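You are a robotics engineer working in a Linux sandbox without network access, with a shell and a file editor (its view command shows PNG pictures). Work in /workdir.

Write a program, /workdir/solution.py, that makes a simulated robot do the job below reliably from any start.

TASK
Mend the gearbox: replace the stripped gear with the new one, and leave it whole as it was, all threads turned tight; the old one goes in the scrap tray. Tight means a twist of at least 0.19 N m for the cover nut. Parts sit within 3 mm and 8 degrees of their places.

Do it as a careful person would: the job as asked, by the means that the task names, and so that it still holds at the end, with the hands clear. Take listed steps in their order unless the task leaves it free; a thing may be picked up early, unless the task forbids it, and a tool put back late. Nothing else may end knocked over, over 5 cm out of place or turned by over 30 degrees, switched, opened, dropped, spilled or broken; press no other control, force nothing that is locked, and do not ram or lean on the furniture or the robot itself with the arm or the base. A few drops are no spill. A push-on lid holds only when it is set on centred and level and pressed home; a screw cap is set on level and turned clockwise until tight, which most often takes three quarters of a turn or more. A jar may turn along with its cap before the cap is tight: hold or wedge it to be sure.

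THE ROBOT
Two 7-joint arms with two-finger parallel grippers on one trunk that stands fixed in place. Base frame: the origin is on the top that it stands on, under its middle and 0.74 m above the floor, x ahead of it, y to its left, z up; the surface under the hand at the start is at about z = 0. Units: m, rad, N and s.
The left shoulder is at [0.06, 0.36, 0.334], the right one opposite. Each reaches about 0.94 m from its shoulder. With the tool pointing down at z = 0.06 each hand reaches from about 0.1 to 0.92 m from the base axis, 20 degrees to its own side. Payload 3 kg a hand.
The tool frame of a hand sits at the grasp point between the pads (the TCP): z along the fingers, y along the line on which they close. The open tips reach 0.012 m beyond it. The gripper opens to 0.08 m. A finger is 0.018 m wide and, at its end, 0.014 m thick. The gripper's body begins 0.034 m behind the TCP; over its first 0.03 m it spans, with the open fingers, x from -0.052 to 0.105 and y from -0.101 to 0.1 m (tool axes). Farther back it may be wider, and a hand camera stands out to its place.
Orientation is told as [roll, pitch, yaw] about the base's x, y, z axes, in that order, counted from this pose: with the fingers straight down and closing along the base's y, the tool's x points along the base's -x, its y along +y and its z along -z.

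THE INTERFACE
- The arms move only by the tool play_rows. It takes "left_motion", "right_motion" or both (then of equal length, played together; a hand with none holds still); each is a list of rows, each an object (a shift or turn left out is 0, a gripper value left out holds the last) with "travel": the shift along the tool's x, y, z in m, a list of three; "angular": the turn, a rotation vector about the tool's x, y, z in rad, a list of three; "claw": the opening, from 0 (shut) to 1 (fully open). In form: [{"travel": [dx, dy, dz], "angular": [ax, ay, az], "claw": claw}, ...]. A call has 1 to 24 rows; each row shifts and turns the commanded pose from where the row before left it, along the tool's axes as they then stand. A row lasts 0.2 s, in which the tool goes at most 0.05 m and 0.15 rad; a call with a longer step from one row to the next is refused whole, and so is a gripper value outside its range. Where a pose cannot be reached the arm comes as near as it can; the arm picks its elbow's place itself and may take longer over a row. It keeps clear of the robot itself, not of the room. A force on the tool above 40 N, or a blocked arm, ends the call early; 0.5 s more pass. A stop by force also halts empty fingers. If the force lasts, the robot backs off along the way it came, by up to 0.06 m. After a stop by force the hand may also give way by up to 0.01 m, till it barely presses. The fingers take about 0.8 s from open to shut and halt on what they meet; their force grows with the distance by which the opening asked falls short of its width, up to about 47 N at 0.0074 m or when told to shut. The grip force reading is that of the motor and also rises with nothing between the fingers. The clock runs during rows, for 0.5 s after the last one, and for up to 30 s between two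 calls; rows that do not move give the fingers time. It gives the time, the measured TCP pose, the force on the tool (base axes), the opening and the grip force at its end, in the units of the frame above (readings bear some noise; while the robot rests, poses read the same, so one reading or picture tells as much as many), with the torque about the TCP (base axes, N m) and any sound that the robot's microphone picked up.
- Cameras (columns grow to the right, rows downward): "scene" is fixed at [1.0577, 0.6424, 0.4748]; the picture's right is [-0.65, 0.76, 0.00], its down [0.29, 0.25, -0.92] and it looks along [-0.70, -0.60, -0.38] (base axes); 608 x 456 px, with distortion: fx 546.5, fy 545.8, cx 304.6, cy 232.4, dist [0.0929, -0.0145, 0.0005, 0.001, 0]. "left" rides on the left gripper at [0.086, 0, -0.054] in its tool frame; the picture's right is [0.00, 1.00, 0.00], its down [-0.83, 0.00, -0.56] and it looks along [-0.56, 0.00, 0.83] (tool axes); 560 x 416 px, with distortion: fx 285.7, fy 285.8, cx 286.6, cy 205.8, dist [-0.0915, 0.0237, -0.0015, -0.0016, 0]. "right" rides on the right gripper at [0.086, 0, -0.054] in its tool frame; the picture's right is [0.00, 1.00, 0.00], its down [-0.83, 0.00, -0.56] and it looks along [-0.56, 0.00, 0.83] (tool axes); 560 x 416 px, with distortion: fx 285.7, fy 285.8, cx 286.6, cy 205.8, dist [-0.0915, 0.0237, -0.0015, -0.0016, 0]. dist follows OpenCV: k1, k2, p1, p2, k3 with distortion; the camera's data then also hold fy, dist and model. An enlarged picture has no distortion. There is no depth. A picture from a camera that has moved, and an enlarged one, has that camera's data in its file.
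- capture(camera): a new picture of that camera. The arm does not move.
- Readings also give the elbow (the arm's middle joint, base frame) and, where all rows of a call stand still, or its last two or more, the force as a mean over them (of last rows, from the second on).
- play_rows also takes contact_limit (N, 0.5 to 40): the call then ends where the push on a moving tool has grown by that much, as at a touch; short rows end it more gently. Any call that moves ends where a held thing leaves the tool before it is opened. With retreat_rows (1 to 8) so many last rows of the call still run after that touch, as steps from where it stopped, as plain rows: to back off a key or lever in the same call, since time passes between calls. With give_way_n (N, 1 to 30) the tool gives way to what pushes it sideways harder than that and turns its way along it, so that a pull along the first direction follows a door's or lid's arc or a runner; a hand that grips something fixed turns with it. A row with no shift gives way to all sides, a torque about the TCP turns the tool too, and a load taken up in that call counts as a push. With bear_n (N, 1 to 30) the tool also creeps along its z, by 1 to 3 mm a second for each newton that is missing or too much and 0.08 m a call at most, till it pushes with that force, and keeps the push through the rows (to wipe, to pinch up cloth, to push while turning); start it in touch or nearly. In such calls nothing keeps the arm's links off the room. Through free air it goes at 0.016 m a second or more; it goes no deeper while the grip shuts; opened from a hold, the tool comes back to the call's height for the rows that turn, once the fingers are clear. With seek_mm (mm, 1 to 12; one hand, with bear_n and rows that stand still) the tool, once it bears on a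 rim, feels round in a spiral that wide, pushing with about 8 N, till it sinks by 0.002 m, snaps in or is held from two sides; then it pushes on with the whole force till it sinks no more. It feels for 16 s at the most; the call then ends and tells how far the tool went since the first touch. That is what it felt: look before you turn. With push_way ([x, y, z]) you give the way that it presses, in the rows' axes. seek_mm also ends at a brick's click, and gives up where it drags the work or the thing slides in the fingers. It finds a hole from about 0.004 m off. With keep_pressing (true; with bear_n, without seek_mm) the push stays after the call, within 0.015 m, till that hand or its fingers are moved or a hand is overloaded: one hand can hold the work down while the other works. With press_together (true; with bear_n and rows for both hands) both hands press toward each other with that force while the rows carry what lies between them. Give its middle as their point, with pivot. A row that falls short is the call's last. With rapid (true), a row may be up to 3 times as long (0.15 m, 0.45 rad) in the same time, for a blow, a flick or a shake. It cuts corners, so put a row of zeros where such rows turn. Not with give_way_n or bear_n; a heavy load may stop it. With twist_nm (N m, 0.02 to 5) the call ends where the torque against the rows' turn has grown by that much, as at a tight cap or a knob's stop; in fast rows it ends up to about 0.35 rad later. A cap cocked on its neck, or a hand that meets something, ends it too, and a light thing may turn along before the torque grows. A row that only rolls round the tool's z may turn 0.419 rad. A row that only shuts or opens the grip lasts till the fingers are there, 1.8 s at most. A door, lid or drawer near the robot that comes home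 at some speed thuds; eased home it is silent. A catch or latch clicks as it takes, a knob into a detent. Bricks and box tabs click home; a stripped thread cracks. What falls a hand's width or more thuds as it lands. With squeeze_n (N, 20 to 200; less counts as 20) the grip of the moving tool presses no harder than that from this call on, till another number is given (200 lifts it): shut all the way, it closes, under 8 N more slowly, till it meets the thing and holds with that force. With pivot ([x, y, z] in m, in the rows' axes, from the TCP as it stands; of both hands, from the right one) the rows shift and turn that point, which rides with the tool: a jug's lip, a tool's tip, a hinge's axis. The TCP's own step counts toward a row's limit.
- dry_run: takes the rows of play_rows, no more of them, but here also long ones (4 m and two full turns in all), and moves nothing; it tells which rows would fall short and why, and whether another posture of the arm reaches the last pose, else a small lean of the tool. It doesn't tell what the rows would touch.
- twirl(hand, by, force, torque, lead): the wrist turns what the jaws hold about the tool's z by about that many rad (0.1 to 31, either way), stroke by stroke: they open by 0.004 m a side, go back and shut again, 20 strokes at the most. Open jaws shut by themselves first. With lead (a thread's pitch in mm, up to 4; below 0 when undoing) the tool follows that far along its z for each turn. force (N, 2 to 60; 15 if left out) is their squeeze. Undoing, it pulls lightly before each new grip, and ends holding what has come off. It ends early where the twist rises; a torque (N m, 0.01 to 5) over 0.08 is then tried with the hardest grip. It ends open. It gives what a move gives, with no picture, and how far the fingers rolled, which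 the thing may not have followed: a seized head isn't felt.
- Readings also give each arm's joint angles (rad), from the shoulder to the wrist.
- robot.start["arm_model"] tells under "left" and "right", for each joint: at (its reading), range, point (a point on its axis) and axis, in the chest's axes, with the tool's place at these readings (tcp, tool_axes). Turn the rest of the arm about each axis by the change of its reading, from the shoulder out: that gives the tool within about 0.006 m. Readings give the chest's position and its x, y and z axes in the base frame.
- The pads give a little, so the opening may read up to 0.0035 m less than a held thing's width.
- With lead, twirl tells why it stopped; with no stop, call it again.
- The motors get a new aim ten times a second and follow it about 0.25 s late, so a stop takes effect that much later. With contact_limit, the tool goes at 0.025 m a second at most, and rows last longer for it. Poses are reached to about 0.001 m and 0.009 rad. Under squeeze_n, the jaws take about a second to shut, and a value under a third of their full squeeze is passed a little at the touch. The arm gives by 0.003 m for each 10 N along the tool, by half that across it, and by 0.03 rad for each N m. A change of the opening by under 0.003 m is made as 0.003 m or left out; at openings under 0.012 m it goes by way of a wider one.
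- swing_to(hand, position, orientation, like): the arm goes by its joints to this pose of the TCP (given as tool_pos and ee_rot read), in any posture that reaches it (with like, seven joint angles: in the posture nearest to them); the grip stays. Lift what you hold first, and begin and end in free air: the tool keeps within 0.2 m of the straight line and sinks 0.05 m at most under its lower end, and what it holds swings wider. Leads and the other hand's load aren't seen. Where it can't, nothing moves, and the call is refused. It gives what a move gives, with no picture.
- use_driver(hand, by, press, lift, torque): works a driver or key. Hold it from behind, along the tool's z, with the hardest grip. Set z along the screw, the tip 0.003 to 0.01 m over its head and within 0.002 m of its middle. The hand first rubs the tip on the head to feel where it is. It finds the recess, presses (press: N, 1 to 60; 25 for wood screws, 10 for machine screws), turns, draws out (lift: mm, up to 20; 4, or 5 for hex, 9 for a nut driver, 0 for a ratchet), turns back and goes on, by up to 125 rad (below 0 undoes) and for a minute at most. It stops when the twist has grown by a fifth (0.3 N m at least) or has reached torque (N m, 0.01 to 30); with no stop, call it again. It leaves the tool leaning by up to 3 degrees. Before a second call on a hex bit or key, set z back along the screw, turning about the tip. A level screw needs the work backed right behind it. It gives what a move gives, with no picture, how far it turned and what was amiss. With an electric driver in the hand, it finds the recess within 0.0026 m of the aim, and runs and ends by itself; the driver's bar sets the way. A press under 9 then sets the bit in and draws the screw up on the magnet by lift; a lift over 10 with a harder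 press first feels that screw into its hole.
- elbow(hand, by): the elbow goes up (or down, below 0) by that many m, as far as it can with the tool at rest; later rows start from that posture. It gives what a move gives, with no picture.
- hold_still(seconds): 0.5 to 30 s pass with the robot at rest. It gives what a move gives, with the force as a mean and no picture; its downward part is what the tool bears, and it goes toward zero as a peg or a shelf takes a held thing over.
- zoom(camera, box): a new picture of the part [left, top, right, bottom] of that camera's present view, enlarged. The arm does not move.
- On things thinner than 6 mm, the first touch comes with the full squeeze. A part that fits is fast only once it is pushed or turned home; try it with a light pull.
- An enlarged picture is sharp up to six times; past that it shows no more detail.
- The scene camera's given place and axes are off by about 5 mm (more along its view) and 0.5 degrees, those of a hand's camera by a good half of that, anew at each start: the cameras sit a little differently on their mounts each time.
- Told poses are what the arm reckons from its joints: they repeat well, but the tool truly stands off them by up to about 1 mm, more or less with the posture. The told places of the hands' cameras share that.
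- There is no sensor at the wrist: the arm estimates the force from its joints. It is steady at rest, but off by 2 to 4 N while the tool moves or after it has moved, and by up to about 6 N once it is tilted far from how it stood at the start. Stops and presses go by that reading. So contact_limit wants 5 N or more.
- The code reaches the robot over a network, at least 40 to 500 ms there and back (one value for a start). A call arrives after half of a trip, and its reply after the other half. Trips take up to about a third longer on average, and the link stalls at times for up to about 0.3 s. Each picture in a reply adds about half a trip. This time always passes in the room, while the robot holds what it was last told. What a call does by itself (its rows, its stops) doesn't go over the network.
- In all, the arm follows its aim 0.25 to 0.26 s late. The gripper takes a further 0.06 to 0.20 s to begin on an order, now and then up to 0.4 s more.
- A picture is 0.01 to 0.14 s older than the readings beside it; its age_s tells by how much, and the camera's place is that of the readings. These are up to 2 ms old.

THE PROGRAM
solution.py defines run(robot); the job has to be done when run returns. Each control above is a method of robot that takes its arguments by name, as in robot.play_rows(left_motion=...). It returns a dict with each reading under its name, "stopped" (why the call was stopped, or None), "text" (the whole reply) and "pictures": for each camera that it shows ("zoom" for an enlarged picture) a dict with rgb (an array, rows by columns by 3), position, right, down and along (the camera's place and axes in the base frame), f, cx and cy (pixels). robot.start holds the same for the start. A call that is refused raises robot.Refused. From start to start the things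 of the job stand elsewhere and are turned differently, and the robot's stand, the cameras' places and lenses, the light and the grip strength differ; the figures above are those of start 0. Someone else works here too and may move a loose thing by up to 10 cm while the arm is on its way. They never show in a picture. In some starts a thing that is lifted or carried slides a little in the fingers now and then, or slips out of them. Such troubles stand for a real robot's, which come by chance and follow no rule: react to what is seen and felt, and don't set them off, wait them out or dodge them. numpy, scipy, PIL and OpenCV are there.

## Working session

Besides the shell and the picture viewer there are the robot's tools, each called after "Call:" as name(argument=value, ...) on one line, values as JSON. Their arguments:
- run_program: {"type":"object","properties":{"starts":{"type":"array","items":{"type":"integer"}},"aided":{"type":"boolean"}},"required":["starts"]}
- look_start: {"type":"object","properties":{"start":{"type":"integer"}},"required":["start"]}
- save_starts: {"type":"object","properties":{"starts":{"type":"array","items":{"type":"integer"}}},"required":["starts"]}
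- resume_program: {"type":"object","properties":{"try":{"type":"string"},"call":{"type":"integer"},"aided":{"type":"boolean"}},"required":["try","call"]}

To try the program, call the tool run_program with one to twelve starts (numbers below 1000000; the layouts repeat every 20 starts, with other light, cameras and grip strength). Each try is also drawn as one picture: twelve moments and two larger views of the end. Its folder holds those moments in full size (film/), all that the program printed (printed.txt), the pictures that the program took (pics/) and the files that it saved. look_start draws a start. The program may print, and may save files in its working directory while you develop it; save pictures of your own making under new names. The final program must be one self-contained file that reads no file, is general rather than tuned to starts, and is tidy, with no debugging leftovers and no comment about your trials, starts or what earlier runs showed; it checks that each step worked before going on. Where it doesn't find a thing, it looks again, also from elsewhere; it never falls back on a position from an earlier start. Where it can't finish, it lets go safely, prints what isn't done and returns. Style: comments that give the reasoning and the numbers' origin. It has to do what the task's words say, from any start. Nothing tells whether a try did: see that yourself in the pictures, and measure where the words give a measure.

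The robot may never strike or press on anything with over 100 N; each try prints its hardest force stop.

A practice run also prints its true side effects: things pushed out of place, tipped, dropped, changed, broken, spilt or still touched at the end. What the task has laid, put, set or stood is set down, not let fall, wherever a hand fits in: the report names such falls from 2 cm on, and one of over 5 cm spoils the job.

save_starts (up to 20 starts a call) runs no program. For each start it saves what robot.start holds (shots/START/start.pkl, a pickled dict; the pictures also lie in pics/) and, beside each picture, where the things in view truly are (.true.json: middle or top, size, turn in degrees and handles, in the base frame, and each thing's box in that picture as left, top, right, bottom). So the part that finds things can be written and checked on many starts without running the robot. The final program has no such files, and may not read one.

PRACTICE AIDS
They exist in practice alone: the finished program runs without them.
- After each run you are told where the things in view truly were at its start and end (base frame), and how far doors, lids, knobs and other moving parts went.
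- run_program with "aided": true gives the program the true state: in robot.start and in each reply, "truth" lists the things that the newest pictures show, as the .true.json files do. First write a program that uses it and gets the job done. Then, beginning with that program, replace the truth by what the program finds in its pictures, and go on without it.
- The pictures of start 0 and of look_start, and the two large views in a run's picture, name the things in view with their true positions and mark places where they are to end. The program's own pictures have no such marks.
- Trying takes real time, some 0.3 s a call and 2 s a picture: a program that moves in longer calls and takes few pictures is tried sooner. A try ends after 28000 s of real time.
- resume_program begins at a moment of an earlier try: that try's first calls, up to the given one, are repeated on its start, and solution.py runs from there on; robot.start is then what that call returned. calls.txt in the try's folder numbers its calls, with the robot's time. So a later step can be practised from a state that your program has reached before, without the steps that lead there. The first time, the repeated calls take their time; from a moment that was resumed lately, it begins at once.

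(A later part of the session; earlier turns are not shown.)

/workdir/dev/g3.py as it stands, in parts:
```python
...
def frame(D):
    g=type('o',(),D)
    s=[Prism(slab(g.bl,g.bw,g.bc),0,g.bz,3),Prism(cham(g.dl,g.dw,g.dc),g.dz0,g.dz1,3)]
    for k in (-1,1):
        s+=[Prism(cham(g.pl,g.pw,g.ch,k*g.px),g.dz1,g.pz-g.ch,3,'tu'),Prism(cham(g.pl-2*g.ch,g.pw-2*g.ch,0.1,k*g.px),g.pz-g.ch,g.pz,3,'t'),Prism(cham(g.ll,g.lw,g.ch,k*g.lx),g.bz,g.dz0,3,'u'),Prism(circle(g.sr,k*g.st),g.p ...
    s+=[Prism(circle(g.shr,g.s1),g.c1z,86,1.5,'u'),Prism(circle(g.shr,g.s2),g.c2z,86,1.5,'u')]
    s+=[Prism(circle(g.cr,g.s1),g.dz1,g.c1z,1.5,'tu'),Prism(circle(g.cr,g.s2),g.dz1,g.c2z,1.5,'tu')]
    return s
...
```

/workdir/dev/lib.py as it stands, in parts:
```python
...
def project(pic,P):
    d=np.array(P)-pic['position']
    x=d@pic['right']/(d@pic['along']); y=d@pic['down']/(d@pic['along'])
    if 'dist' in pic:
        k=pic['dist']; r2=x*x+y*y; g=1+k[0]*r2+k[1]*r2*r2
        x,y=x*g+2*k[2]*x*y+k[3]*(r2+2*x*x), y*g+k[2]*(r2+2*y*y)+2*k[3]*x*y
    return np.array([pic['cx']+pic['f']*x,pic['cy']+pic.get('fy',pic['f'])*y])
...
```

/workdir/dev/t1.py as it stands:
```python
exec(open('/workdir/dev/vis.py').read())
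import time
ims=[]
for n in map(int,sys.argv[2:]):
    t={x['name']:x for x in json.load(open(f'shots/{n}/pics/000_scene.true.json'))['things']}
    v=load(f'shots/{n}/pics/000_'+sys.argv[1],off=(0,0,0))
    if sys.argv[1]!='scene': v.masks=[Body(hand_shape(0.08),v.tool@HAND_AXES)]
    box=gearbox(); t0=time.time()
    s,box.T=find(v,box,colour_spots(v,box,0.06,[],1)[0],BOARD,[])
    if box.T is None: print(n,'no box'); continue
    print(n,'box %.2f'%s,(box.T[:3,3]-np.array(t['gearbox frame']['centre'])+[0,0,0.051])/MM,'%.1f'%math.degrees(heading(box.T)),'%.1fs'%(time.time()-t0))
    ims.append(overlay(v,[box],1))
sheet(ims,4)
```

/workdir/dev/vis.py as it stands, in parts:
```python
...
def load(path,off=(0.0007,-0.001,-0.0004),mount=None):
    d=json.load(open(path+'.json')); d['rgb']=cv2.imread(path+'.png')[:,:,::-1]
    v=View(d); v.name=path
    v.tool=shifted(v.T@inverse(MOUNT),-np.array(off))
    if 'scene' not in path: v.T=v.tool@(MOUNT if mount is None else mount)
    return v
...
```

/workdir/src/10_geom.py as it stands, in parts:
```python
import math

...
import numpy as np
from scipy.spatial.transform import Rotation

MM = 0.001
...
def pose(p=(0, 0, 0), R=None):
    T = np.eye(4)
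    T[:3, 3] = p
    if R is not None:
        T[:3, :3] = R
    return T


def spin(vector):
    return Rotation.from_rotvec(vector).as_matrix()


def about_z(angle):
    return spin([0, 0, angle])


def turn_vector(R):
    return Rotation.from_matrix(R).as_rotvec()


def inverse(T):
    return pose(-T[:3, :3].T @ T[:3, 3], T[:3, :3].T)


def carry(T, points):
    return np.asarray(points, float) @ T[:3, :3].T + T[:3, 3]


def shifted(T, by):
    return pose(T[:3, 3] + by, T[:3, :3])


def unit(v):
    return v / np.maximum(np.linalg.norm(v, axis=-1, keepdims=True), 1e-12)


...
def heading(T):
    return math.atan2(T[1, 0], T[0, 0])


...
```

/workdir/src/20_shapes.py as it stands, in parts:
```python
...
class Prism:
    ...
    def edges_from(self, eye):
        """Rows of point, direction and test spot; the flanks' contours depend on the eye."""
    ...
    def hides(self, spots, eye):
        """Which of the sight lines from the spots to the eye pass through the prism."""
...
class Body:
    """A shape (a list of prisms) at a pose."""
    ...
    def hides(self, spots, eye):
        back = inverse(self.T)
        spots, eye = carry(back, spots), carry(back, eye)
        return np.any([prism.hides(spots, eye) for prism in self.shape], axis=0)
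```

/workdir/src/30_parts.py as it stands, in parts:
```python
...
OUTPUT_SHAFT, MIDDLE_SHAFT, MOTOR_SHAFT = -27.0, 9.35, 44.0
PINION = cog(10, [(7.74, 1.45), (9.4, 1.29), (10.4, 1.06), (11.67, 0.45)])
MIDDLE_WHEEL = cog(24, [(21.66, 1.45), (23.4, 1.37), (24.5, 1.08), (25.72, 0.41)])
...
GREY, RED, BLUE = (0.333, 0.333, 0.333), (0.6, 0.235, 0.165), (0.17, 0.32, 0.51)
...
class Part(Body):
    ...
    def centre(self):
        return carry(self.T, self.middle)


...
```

View /workdir/pics/a.png

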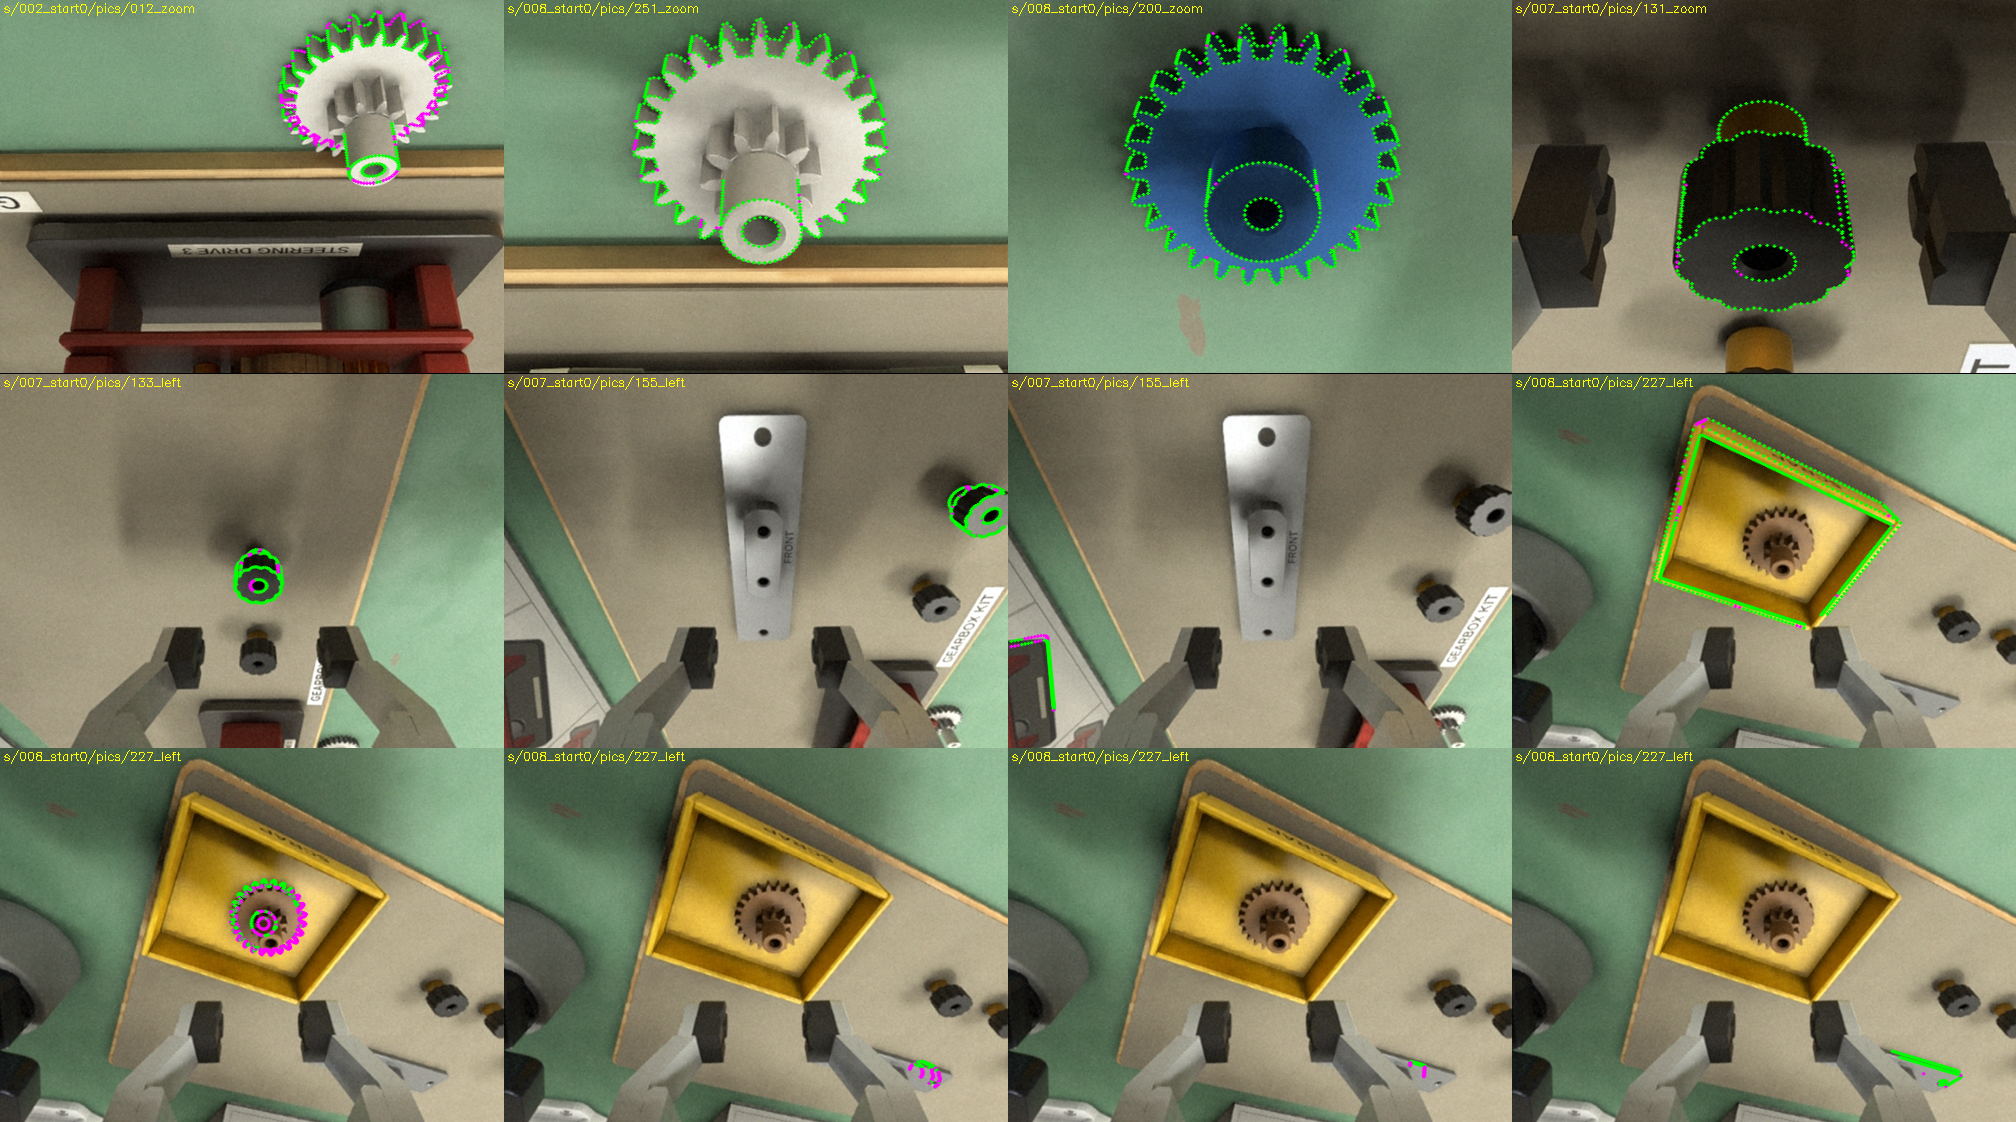

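```bash
cd /workdir && cat > src/40_vision.py <<'E'
# --------------------------------------------------------------------------------------
# Seeing: the edges of a shape are drawn onto the edges in the pictures
# --------------------------------------------------------------------------------------

# The hand camera in the tool frame as the maker gives it (columns: right, down, along).
MOUNT = pose([0.086, 0, -0.054], np.array([[0, 1, 0], [-0.8269, 0, -0.5623], [-0.5623, 0, 0.8269]]).T)
MOUNT[:3, :3] = spin(turn_vector(MOUNT[:3, :3]))


class View:
    """A picture freed of distortion. T is the camera's pose in the base frame."""

    def __init__(self, picture):
        self.T = pose(picture["position"], spin(turn_vector(
            np.array([picture["right"], picture["down"], picture["along"]]).T)))
        self.f = np.array([picture["f"], picture.get("fy", picture["f"])])
        self.centre = np.array([picture["cx"], picture["cy"]])
        self.tool = self.T @ inverse(MOUNT)
        self.masks = []                         # the hand, which only hides things
        self.cast = np.ones(3)                  # how the camera renders grey
        rgb = np.ascontiguousarray(picture["rgb"])
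        valid = (rgb.max(2) > 0).astype(np.uint8) * 255           # an enlargement may have a black margin
        valid = cv2.morphologyEx(valid, cv2.MORPH_CLOSE, np.ones((1, 151), np.uint8)) \
            & cv2.morphologyEx(valid, cv2.MORPH_CLOSE, np.ones((151, 1), np.uint8))
        if picture.get("dist") is not None:
            K = np.array([[self.f[0], 0, self.centre[0]], [0, self.f[1], self.centre[1]], [0, 0, 1]])
            maps = cv2.initUndistortRectifyMap(K, np.array(picture["dist"], float), None, K,
                                               rgb.shape[1::-1], cv2.CV_32FC1)
            rgb, valid = cv2.remap(rgb, *maps, cv2.INTER_CUBIC), cv2.remap(valid, *maps, cv2.INTER_LINEAR)
        self.take(rgb, valid)

    def take(self, rgb, valid):
        self.rgb, self.size = rgb, np.array(rgb.shape[1::-1])
        self.valid = cv2.erode(valid, np.ones((7, 7), np.uint8), borderValue=0) == 255
        # The square root evens out the contrast between lit parts and those in the hand's shadow.
        self.tone = cv2.GaussianBlur(np.sqrt(rgb.astype(np.float32) + 6), (0, 0), 0.9)

    def shrunk(self, by):
        """The same view with fewer pixels."""
        small, size = copy.copy(self), np.round(self.size * min(by, 1)).astype(int)
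        small.f, small.centre = self.f * size / self.size, (self.centre + 0.5) * size / self.size - 0.5
        small.take(*(cv2.resize(image, tuple(size), interpolation=cv2.INTER_AREA)
                     for image in (self.rgb, self.valid.astype(np.uint8) * 255)))
        return small

    def colours(self):
        return cv2.GaussianBlur(self.rgb, (0, 0), 1) / self.cast

    def pixel(self, points):
        q = carry(inverse(self.T), points)
        return q[..., :2] / np.maximum(q[..., 2:], 1e-3) * self.f + self.centre

    def scale(self, point):
        """Pixels to the metre at a point."""
        return self.f[0] / max(carry(inverse(self.T), point)[2], 0.02)

    def at_height(self, point, z):
        """Where the sight line through a point meets the height z."""
        ray = point - self.T[:3, 3]
        return self.T[:3, 3] + ray * (z - self.T[2, 3]) / min(ray[2], -1e-3)

    def shows(self, points, bodies=()):
        """Which points lie in the picture, hidden neither by the hand nor by these bodies."""
        k = np.round(np.clip(self.pixel(points), 0, self.size - 1)).astype(int)
        seen = self.valid[k[:, 1], k[:, 0]] & (carry(inverse(self.T), points)[:, 2] > 0.02)
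        for body in [*bodies, *self.masks]:
            k = np.nonzero(seen)[0]
            seen[k] = ~body.hides(points[k], self.T[:3, 3])
        return seen

    def edges(self, body, others=()):
        """The edge points of a body that this view can see, and their directions (base frame)."""
        eye = carry(inverse(body.T), self.T[:3, 3])
        rows = np.vstack([prism.edges_from(eye) for prism in body.shape])
        rows = rows[self.shows(carry(body.T, rows[:, 6:]), [body, *others])]
        return carry(body.T, rows[:, :3]), rows[:, 3:6] @ body.T[:3, :3].T

    def across(self, points, ways):
        """Pixels of edge points, and the directions across the edges there."""
        px = self.pixel(points)
        way = unit(self.pixel(points + ways * 1e-4) - px)
        return px, np.c_[-way[:, 1], way[:, 0]]

    def nearest_edges(self, px, normals, reach):
        """For each pixel: how far along its normal the likeliest edge lies, and how clear that is (0 to 1)."""
        steps = np.arange(-math.ceil(reach) - 2, math.ceil(reach) + 2.1, 0.5)
        line = px[:, None] + steps[:, None] * normals[:, None]
        side = np.c_[normals[:, 1], -normals[:, 0]][:, None]
        a, b, c = (cv2.remap(self.tone, (line + k * side).astype(np.float32), None, cv2.INTER_LINEAR,
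                             borderMode=cv2.BORDER_REPLICATE) for k in (-1, 0, 1))
        profile = (a + b + c) / 3
        slope = np.linalg.norm(profile[:, 2:] - profile[:, :-2], axis=2)
        slant = np.linalg.norm(c - a, axis=2)[:, 1:-1] / 2          # an edge that runs another way
        left, middle, right = slope[:, :-2], slope[:, 1:-1], slope[:, 2:]
        steps = steps[2:-2]
        # Grain alone gives slopes of about 0.1 in these units.
        clear = middle ** 2 / (middle ** 2 + 0.25 ** 2) * (middle > 1.3 * slant[:, 1:-1])
        merit = clear * middle ** 0.3 * np.exp(-(steps / reach) ** 2) * ((middle >= left) & (middle > right))
        k, rows = merit.argmax(1), np.arange(len(px))
        low, peak, high = left[rows, k], middle[rows, k], right[rows, k]
        offset = steps[k] + 0.25 * np.clip((high - low) / np.maximum(2 * peak - low - high, 1e-6), -1, 1)
        return offset, clear[rows, k] * (merit[rows, k] > 0)


FREE = np.eye(6)                    # shifts along x, y, z, then turns about them
FLAT = FREE[:, [0, 1, 5]]           # a thing that stands on a level surface of known height
LEVEL = FREE[:, [0, 1, 2, 5]]
SPIN = FREE[:, [5]]


def pixel_rates(view, points, normals):
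    """Pixels along each normal for a metre's shift of its point (base axes)."""
    q = carry(inverse(view.T), points)
    n = normals * view.f
    return np.c_[n, -(n * q[:, :2]).sum(1) / q[:, 2]] / q[:, 2:] @ view.T[:3, :3].T


def twisted(T, step):
    return pose(T[:3, 3] + step[:3], spin(step[3:]) @ T[:3, :3])


def edge_gaps(view, points, ways, reach):
    """Pixels and normals of edge points, their gaps (px) to the edges seen within reach (m),
    and weights that drop the strays."""
    px, normals = view.across(points, ways)
    reach = min(max(reach * view.scale(points.mean(0)), 1.5), 30)
    gap, clear = view.nearest_edges(px, normals, reach)
    return px, normals, gap, clear / (1 + (gap / (0.45 * reach)) ** 2) ** 2


def agreement(view, points, ways):
    """Per edge point: whether the picture has an edge within 0.35 mm (1 px at least), from 0 to 1."""
    near = max(0.35 * MM * view.scale(points.mean(0)), 1.0)
    gap, clear = view.nearest_edges(*view.across(points, ways), 2 * near)
    return clear * np.exp(-0.5 * (gap / near) ** 2)


def match(views, body, others=()):
    """The share of the body's visible edges that the pictures bear out. A true pose gives
    0.65 to 0.9, a wrong one seldom over 0.5; a body that is nearly all hidden gives little."""
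    seen = [(view, *view.edges(body, others)) for view in views]
    found = np.concatenate([agreement(*s) for s in seen if len(s[1])] + [[]])
    return float(found.sum() / max(len(found), 0.2 * sum(len(prism.edges) for prism in body.shape)))


def fit(views, body, freedom=FREE, reach=2 * MM, others=()):
    """Moves the body, within its freedom, till its edges lie on those in the views.
    The search narrows from reach to half a millimetre. Returns the match."""
    for width in np.geomspace(reach, 0.5 * MM, 4):
        seen = [(v, carry(inverse(body.T), p), w @ body.T[:3, :3])
                for v in views for p, w in [v.edges(body, others)] if len(p) > 8]
        for _ in range(3 if seen else 0):
            # A weak pull towards no change (1 px for 3 mm or 0.1 rad) tames what the edges leave open.
            H, g = np.diag([1 / (3 * MM)] * 3 + [10] * 3) ** 2, np.zeros(6)
            for view, own, ways in seen:
                points = carry(body.T, own)
                _, normals, gap, weight = edge_gaps(view, points, ways @ body.T[:3, :3].T, width)
                rate = pixel_rates(view, points, normals)
                J = np.c_[rate, np.cross(points - body.T[:3, 3], rate)]
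                H, g = H + J.T @ (J * weight[:, None]), g + J.T @ (gap * weight)
            body.T = twisted(body.T, freedom @ np.linalg.solve(freedom.T @ H @ freedom, freedom.T @ g))
    return match(views, body, others)


def refine(views, part, T, freedom, reach, others, shakes=16):
    """The part's best match near T, and its pose. Teeth and lobes are tried in four phases,
    and a fit that is not clearly right is shaken, since it may have caught on the wrong edges."""
    best, dice = (-1.0, T), np.random.default_rng(0)
    phases = 4 if part.teeth else 1
    for k in range(phases + shakes):
        start = T
        if k >= phases:
            if best[0] > 0.72:
                break
            shake = freedom @ freedom.T @ dice.normal(0, [reach] * 3 + [1.5 * reach / part.radius] * 3)
            start = twisted(best[1], shake - np.r_[np.cross(shake[3:], best[1][:3, :3] @ part.middle), 0, 0, 0])
        body = Body(part.shape, start @ pose(R=about_z(k % 4 * math.pi / 2 / part.teeth if part.teeth else 0.0)))
        score = fit(views, body, freedom, reach, others)
        if score > best[0]:
            best = score, body.T
    return best


def calibrate(views, poses, body):
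    """The camera's true mount, from views of one body that stands level at a known height.
    poses are the body's poses as fitted in each view alone. Sets the views' and the body's pose."""
    mount, height = inverse(views[0].tool) @ views[0].T, body.T[2, 3]
    for reach in (1.0 * MM, 0.7 * MM, 0.5 * MM):
        sightings = []
        for view, T in zip(views, poses):
            points, ways = view.edges(Body(body.shape, T))
            px, normals, gap, weight = edge_gaps(view, points, ways, reach)
            sightings.append((view, carry(inverse(T), points), px + gap[:, None] * normals, normals, np.sqrt(weight)))

        def misfit(x):
            body.T = pose([x[6], x[7], height], about_z(x[8]))
            for view in views:
                view.T = view.tool @ twisted(mount, x[:6])
            gaps = [((view.pixel(carry(body.T, own)) - px) * normals).sum(1) * weight
                    for view, own, px, normals, weight in sightings]
            return np.concatenate(gaps)

        best = least_squares(misfit, np.r_[np.zeros(6), body.T[:2, 3], heading(body.T)], x_scale=MM).x
        misfit(best)
        mount, poses = twisted(mount, best[:6]), [body.T] * len(views)
    return mount


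E
cat > src/45_find.py <<'E'
# --------------------------------------------------------------------------------------
# Finding: colour says where to look, the edges say whether the part is there
# --------------------------------------------------------------------------------------

CELL = 3 * MM
BENCH = np.stack(np.meshgrid(np.arange(0.05, 1.0, CELL), np.arange(-0.2, 0.55, CELL), indexing="ij"), -1)


def likeness(rgb, colour):
    """How near each pixel comes to a colour, from 0 to 1. Strong colours vary more than grey does."""
    shares = (rgb + 1.0) / (rgb + 1.0).sum(-1, keepdims=True)
    return np.exp(-((shares - colour) ** 2).sum(-1) / (0.035 + 0.25 * np.linalg.norm(colour - GREY)) ** 2)


def on_bench(view, image, height, others):
    """An image laid out on the level BENCH grid at that height; 0 where the view doesn't show the grid."""
    points = np.dstack([BENCH, np.full(BENCH.shape[:2], height)])
    laid = cv2.remap(image.astype(np.float32), view.pixel(points).astype(np.float32), None, cv2.INTER_LINEAR)
    return laid * view.shows(points.reshape(-1, 3), others).reshape(laid.shape)


def colour_spots(view, part, height, others, count):
    """The places at that height that stand out most in the part's colour."""
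    found = on_bench(view, likeness(view.colours(), part.colour), height, others)
    size = min(part.radius, 0.05) / CELL
    peaks = cv2.GaussianBlur(found, (0, 0), 0.5 * size) - cv2.GaussianBlur(found, (0, 0), 1.5 * size)
    spots = []
    while len(spots) < count and peaks.max() > 0.02:
        best = BENCH.reshape(-1, 2)[peaks.argmax()]
        spots.append(np.r_[best, height])
        peaks[np.linalg.norm(BENCH - best, axis=2) < 1.3 * size * CELL] = 0
    return spots


def edge_ways(view):
    """Per pixel, the doubled angle of the edge there as a vector of length 0 to 1.
    Clutter of all directions cancels out in it."""
    slope = (cv2.Sobel(view.tone, cv2.CV_32F, 1, 0) + 1j * cv2.Sobel(view.tone, cv2.CV_32F, 0, 1)) / 8
    ways = (slope ** 2).sum(2) / ((np.abs(slope) ** 2).sum(2) + 0.15 ** 2) * view.valid
    return np.dstack([ways.real, ways.imag]).astype(np.float32)


def slide(view, ways, body, span, others):
    """Shifts the body, level and by up to span, to where its edges run like the picture's.
    Returns how well they do there."""
    points, directions = view.edges(body, others)
    if len(points) < 20:
        return 0.0
    normals = view.across(points, directions)[1]
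    steps = np.linspace(-span, span, 2 * math.ceil(min(span / MM, 14)) + 1)
    shifts = np.stack(np.meshgrid(steps, steps, 0.0), -1).reshape(-1, 3)
    q = carry(inverse(view.T), points) + (shifts @ view.T[:3, :3])[:, None]
    px = (q[..., :2] / q[..., 2:] * view.f + view.centre).astype(np.float32)
    merit = (cv2.remap(ways, px, None, cv2.INTER_LINEAR).view(np.complex64)[..., 0]
             @ (normals[:, 0] - 1j * normals[:, 1]) ** 2).real
    body.T = shifted(body.T, shifts[merit.argmax()])
    return merit.max() / (len(points) + 0.25 * sum(len(prism.edges) for prism in body.shape))


def has_colour(view, part, T):
    """Whether the picture has enough of the part's colour where the part would be at T."""
    within = np.zeros(view.valid.shape, np.uint8)
    cv2.fillConvexPoly(within, cv2.convexHull(view.pixel(carry(T, part.corners)).clip(-2000, 2000).astype(np.int32)), 1)
    alike = likeness(view.colours()[(within > 0) & view.valid], part.colour) > 0.3
    return alike.sum() > part.coloured * len(alike)


def find(view, part, spot, floor, others):
    """Tries every way in which the part may rest on that floor near the spot.
    Returns the best match and its pose."""
    # At 1.3 mm to the pixel teeth blur into a rim; a long part needs more, as its turn is tried in steps.
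    coarse = view.shrunk(1 / (view.scale(spot) * (1.1 * MM + part.radius / 150)))
    ways, tries = edge_ways(coarse), []
    for R in part.rests:
        height = floor - ((part.corners - part.middle) @ R.T)[:, 2].min()
        body = Body(part.sketch, pose(view.at_height(spot, height) - R @ part.middle, R))
        tries.append((slide(coarse, ways, body, 0.45 * part.radius + 6 * MM, others), body))
    # What is hidden changes as a body slides, so the best ones slide once more.
    tries = [(slide(coarse, ways, body, 0.15 * part.radius, others), body)
             for _, body in sorted(tries, key=lambda t: -t[0])[:12]]
    found = []
    for _, body in sorted(tries, key=lambda t: -t[0])[:6]:
        fit([coarse], body, FREE, 3 * MM, others)
        found.append(refine([view], part, body.T, FREE, 2 * MM, others, shakes=0))
    score, T = refine([view], part, max(found, key=lambda f: f[0])[1], FREE, 2 * MM, others)
    in_sight = view.shows(carry(T, part.corners), others).mean()
    return score * min(in_sight / 0.6, 1) * has_colour(view, part, T), T


def tooth_phase(views, shape, T, others):
    """The match and pose of a pinion that stands at T and is turned by an unknown angle."""
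    tries = []
    for angle in np.linspace(0, 2 * math.pi / PINION_TEETH, 6, endpoint=False):
        body = Body(shape, T @ pose(R=about_z(angle)))
        tries.append((fit(views, body, SPIN, 1.2 * MM, others), body.T))
    return max(tries, key=lambda t: t[0])


E
sed -i 's/^import math$/import copy\nimport math/; s/^from scipy.spatial.transform import Rotation/from scipy.optimize import least_squares\nfrom scipy.spatial.transform import Rotation/' src/10_geom.py
sed -i 's/^PINION = cog(10, /PINION_TEETH = 10\nPINION = cog(PINION_TEETH, /' src/30_parts.py
python3 dev/t2.py; python3 dev/t1.py left 0 1 4 8 10 15
```

```text
002_start0/pics/012_zoom n [([0.617, 0.235], np.float64(0.81)), ([0.581, 0.067], np.float64(0.37)), ([0.539, 0.064], np.float64(0.35))] 4.5s
     [620.8734 221.36    -0.1142] 0 30
008_start0/pics/251_zoom n [([0.623, 0.229], np.float64(0.85)), ([0.632, 0.19], np.float64(0.0)), ([0.593, 0.202], np.float64(0.39))] 4.9s
     [621.155  221.1833  -0.1155] 0 15
008_start0/pics/200_zoom output gear [([0.395, 0.259], np.float64(0.88))] 1.8s
     [399.9795 259.0298  -0.0287] 0 7
007_start0/pics/131_zoom n [([0.362, 0.115], np.float64(0.47)), ([0.371, 0.136], np.float64(0.0)), ([0.347, 0.133], np.float64(0.8))] 2.8s
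     [330.3613 119.9546  11.0627] 0 40
007_start0/pics/133_left n [([0.425, 0.121], np.float64(0.69)), ([0.347, 0.121], np.float64(0.74)), ([0.479, 0.169], np.float64(0.52))] 2.1s
     [329.8247 119.5325  11.2342] 0 10
007_start0/pics/155_left n [([0.305, 0.001], np.float64(0.53)), ([0.341, 0.133], np.float64(0.75)), ([0.431, -0.002], np.float64(0.44))] 2.4s
     [329.9151 119.1814  11.5496] 1 8
007_start0/pics/155_left cover [([0.506, -0.2], np.float64(0.73)), ([0.392, -0.002], np.float64(0.81)), ([0.44, -0.2], np.float64(0.78))] 3.9s
     [369.3995  -0.0299  15.3244] 179 0
008_start0/pics/227_left scrap tray [([0.134, 0.115], np.float64(0.8)), ([0.2, 0.112], np.float64(0.8)), ([0.167, 0.172], np.float64(0.6))] 4.6s
     [159.6892 126.2121  13.1615] 0 0
008_start0/pics/227_left o [([0.17, 0.124], np.float64(0.41)), ([0.188, 0.16], np.float64(0.35)), ([0.134, 0.106], np.float64(0.49))] 4.6s
     [131.0263 109.3441  64.2234] 128 -87
008_start0/pics/227_left n [([0.437, 0.01], np.float64(0.47)), ([0.356, 0.109], np.float64(0.7)), ([0.413, 0.016], np.float64(0.5))] 2.3s
     [332.7441 118.3856   9.5213] 2 39
008_start0/pics/227_left n [([0.431, 0.013], np.float64(0.12)), ([0.356, 0.109], np.float64(0.0)), ([0.392, 0.022], np.float64(0.04))] 3.5s
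     [426.1391  -6.1574  36.2639] 139 -114
008_start0/pics/227_left cover [([0.428, 0.019], np.float64(0.32)), ([0.356, 0.103], np.float64(0.0)), ([0.365, 0.037], np.float64(0.34))] 3.6s
     [382.4023  -7.8989   3.7734] 2 -179
0 box 0.65 [ 1.6464 -0.9107 -3.1119] -0.0 6.3s
1 box 0.73 [-8.5911 -0.9719  2.5038] -0.2 5.9s
4 box 0.62 [-8.6612 -7.6126 -0.8551] 179.4 6.7s
8 box 0.64 [-1.3293 -4.4187 -1.5707] -179.8 7.0s
10 box 0.70 [ 1.6193 -1.7804 -4.7334] -0.3 6.2s
15 box 0.69 [ 0.6777 -2.6463  3.1446] -0.2 6.6s
```

```bash
cd /workdir && python3 - <<'E'
import json,numpy as np
for n in range(20):
    t={}
    for c in ('scene','left','right'):
        t.update({x['name']:x for x in json.load(open(f'shots/{n}/pics/000_{c}.true.json'))['things']})
    g=t['new gear'];L=t['gearbox leaflet']
    print(n,g['centre'],g['tilt'],'radial %.3f'%np.hypot(g['centre'][0]-.06,g['centre'][1]-.36),'| leaflet',L['centre'],L['size'],L['yaw'],'front %.3f'%(L['centre'][1]+L['size'][1]/2+abs(np.sin(np.radians(L['yaw'])))*0.21),t['duster']['centre'])
E
grep -h -i "stop\|twist" runs/00[3-8]*/printed.txt | cut -c1-260 | sort | uniq | head -20
```

```text
0 [0.621, 0.221, 0.017] 0 radial 0.578 | leaflet [0.459, -0.274, 0.133] [0.42, 0.193, 0.265] 179.0 front -0.174 [0.939, 0.107, 0.017]
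   >> ["left joints allow a turn about the tool's z of: [4.887, -1.571]"] ['stopped', 'text', "left joints allow a turn about the tool's z of", 'truth', 'pictures']
   >> ['fingers rolled: -12.566', 'strokes: 5', 'stopped: it has come off its thread and is still held'] ['stopped', 'text', 'fingers rolled', 'strokes', 'truth', 'pictures']
   >> ['fingers rolled: -3.142', 'strokes: 2'] ['stopped', 'text', 'fingers rolled', 'strokes', 'truth', 'pictures']
   >> ['fingers rolled: -3.142', 'strokes: 3'] ['stopped', 'text', 'fingers rolled', 'strokes', 'truth', 'pictures']
   >> ['fingers rolled: -8.57', 'strokes: 6'] ['stopped', 'text', 'fingers rolled', 'strokes', 'truth', 'pictures']
   >> ['fingers rolled: 1.571', 'strokes: 3', 'stopped: the twist at the wrist rose to the torque asked for'] ['stopped', 'text', 'fingers rolled', 'strokes', 'truth', 'pictures']
   >> ['fingers rolled: 12.008', 'strokes: 5'] ['stopped', 'text', 'fingers rolled', 'strokes', 'truth', 'pictures']
go 191.0 0.3305 0.1198 0.0309 | 0.001 0.0 0.006 | F -0.9 1.0 2.6 Tz 0.16 w 0.0246 28.1 stopped in row 7 (left hand): the force on the tool changed by as much
go 211.7 0.3598 0.0003 0.03 | 0.0 0.0 -0.002 | F 0.7 -0.7 1.6 Tz 0.18 w 0.0219 37.9 stopped in row 7 (left hand): the force on the tool changed by as much
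go 255.2 0.3992 0.2592 0.0221 | 0.002 0.0 0.004 | F 1.0 -0.1 2.1 Tz 0.3 w 0.0205 28.2 stopped in row 11 (left hand): the force on the tool changed by as muc
go 286.3 0.1692 0.125 0.0484 | 0.0 0.005 -1.133 | F 1.0 0.0 1.2 Tz 0.3 w 0.0138 27.9 stopped in row 9 (left hand): the force on the tool changed by as much
go 329.0 0.5999 0.113 0.1011 | -0.002 0.003 -1.567 | F -0.1 1.0 1.8 Tz 0.09 w 0.014 27.4 stopped in row 17 (left hand): the force on the tool changed by as muc
go 93.0 0.3992 0.1197 0.0311 | 0.0 0.0 -0.004 | F 0.9 0.1 1.4 Tz 0.03 w 0.0248 28.2 stopped in row 8 (left hand): the force on the tool changed by as much
go t 176.4 pos [0.5163, 0.1138, 0.1245] rot [0.0, -0.005, 1.061] F [0.1, -0.9, 1.3] T [0.33, 0.07, 0.28] w 0.0386 gf 0.1 stop None
go t 2.0 pos [0.5153, 0.1122, 0.1697] rot [0.002, 0.002, 0.002] F [0.5, 0.5, 1.8] T [0.02, 0.14, 0.09] w 0.04 gf 0.1 stop None
go t 3.2 pos [0.4507, -0.2486, 0.45] rot [0.0, 0.0, 0.0] F [0.9, -1.3, -2.0] T [-0.02, 0.06, 0.01] w 0.08 gf 0.0 stop None
go t 3.2 pos [0.5156, 0.1129, 0.1207] rot [0.0, 0.0, 0.0] F [1.0, -0.2, 2.2] T [0.11, 0.13, 0.08] w 0.04 gf 0.0 stop None
go t 305.4 pos [0.5158, 0.1134, 0.1649] rot [0.0, -0.002, 1.252] F [-0.2, 0.7, -0.2] T [0.05, 0.12, -0.07] w 0.0246 gf 26.4 stop None
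go t 307.3 pos [0.5158, 0.1135, 0.1344] rot [-0.002, -0.002, 1.252] F [0.3, -0.1, 0.4] T [0.07, 0.12, 0.23] w 0.0246 gf 26.0 stop None
go t 308.8 pos [0.5159, 0.1136, 0.1298] rot [0.0, -0.002, 1.252] F [-0.2, 0.1, 1.8] T [0.05, 0.12, 0.16] w 0.0246 gf 25.2 stop stopped in row 4 (left hand): the force on the tool changed by as much as was asked; the commanded pose now lies on the row's line, aTraceback (most recent call last):
  File "<stdin>", line 7, in <module>
KeyError: 'duster'
```

```bash
cd /workdir && python3 - <<'E'
import json,numpy as np
for n in range(20):
    t={}
    for c in ('scene','left','right'):
        t.update({x['name']:x for x in json.load(open(f'shots/{n}/pics/000_{c}.true.json'))['things']})
    g=t['new gear'];L=t['gearbox leaflet']
    print(n,g['centre'],g['tilt'],'radial %.3f'%np.hypot(g['centre'][0]-.06,g['centre'][1]-.36),'| leaflet',L['centre'],L['size'],L['yaw'],'front %.3f'%(L['centre'][1]+L['size'][1]/2+abs(np.sin(np.radians(L['yaw'])))*0.21))
E
grep -h "305.4" -A12 runs/00[3-8]*/printed.txt | cut -c1-420 | head -16
```

```text
0 [0.621, 0.221, 0.017] 0 radial 0.578 | leaflet [0.459, -0.274, 0.133] [0.42, 0.193, 0.265] 179.0 front -0.174
1 [0.784, 0.217, 0.022] 13 radial 0.738 | leaflet [0.547, -0.276, 0.133] [0.42, 0.193, 0.265] -174.0 front -0.158
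2 [0.798, 0.091, 0.028] 0 radial 0.785 | leaflet [0.518, -0.264, 0.133] [0.42, 0.193, 0.265] -175.0 front -0.149
3 [0.624, 0.219, 0.017] 0 radial 0.581 | leaflet [0.551, -0.283, 0.133] [0.42, 0.193, 0.265] 174.0 front -0.165
4 [0.784, 0.188, 0.028] 0 radial 0.744 | leaflet [0.489, -0.274, 0.133] [0.42, 0.193, 0.265] 172.0 front -0.148
5 [0.715, 0.209, 0.023] 16 radial 0.672 | leaflet [0.466, -0.296, 0.133] [0.42, 0.193, 0.265] -175.0 front -0.181
6 [0.63, 0.229, 0.017] 0 radial 0.585 | leaflet [0.379, -0.256, 0.133] [0.42, 0.193, 0.265] -178.0 front -0.152
7 [0.75, 0.084, 0.028] 0 radial 0.743 | leaflet [0.423, -0.274, 0.133] [0.42, 0.193, 0.265] -178.0 front -0.170
8 [0.807, 0.184, 0.028] 0 radial 0.767 | leaflet [0.553, -0.285, 0.133] [0.42, 0.193, 0.265] 174.0 front -0.167
9 [0.737, 0.183, 0.028] 0 radial 0.700 | leaflet [0.458, -0.291, 0.133] [0.42, 0.193, 0.265] 174.0 front -0.173
10 [0.771, 0.106, 0.028] 0 radial 0.755 | leaflet [0.498, -0.264, 0.133] [0.42, 0.193, 0.265] 175.0 front -0.149
11 [0.782, 0.174, 0.028] 0 radial 0.746 | leaflet [0.516, -0.29, 0.133] [0.42, 0.193, 0.265] -176.0 front -0.179
12 [0.741, 0.201, 0.025] 21 radial 0.699 | leaflet [0.496, -0.282, 0.133] [0.42, 0.193, 0.265] -173.0 front -0.160
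13 [0.829, 0.098, 0.028] 0 radial 0.812 | leaflet [0.59, -0.251, 0.133] [0.42, 0.193, 0.265] -179.0 front -0.151
14 [0.442, 0.168, 0.028] 0 radial 0.428 | leaflet [0.492, -0.284, 0.133] [0.42, 0.193, 0.265] -172.0 front -0.158
15 [0.797, 0.181, 0.028] 0 radial 0.758 | leaflet [0.533, -0.262, 0.133] [0.42, 0.193, 0.265] 174.0 front -0.144
16 [0.792, 0.205, 0.024] 18 radial 0.748 | leaflet [0.452, -0.25, 0.133] [0.42, 0.193, 0.265] 178.0 front -0.146
17 [0.62, 0.209, 0.023] 16 radial 0.580 | leaflet [0.56, -0.292, 0.133] [0.42, 0.193, 0.265] -174.0 front -0.174
18 [0.763, 0.1, 0.028] 0 radial 0.750 | leaflet [0.381, -0.248, 0.133] [0.42, 0.193, 0.265] 178.0 front -0.144
19 [0.746, 0.087, 0.028] 0 radial 0.738 | leaflet [0.51, -0.27, 0.133] [0.42, 0.193, 0.265] 179.0 front -0.170
go t 305.4 pos [0.5158, 0.1134, 0.1649] rot [0.0, -0.002, 1.252] F [-0.2, 0.7, -0.2] T [0.05, 0.12, -0.07] w 0.0246 gf 26.4 stop None
     cover nut [0.664, 0.113, 0.114] 180.0 0 [0.102, 0.126] {}
     cover nut [0.516, 0.114, 0.156] -47.0 1 [0.143, 0.168] {}
     gearbox frame [0.59, 0.113, 0.062] 180.0 0 [0.011, 0.112] {}
go t 307.3 pos [0.5158, 0.1135, 0.1344] rot [-0.002, -0.002, 1.252] F [0.3, -0.1, 0.4] T [0.07, 0.12, 0.23] w 0.0246 gf 26.0 stop None
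go t 308.8 pos [0.5159, 0.1136, 0.1298] rot [0.0, -0.002, 1.252] F [-0.2, 0.1, 1.8] T [0.05, 0.12, 0.16] w 0.0246 gf 25.2 stop stopped in row 4 (left hand): the force on the tool changed by as much as was asked; the commanded pose now lies on the row's line, as far along as the tool got
     cover nut [0.664, 0.113, 0.114] 180.0 0 [0.102, 0.126] {}
     cover nut [0.516, 0.114, 0.12] -46.0 0 [0.108, 0.132] {}
twirl t 351.1 pos [0.516, 0.1137, 0.1281] rot [0.002, 0.0, -1.333] F [1.0, 0.0, 0.4] T [0.14, 0.19, 0.05] w 0.0386 gf 0.1 stop None
   >> ['fingers rolled: 12.008', 'strokes: 5'] ['stopped', 'text', 'fingers rolled', 'strokes', 'truth', 'pictures']
     cover nut [0.664, 0.113, 0.114] 180.0 0 [0.102, 0.126] {}
     cover nut [0.516, 0.114, 0.118] -12.0 0 [0.106, 0.13] {}
twirl t 394.6 pos [0.5156, 0.1136, 0.1266] rot [0.005, 0.007, 2.367] F [0.0, 0.1, 1.5] T [0.22, 0.16, 0.09] w 0.0389 gf 0.2 stop None
```

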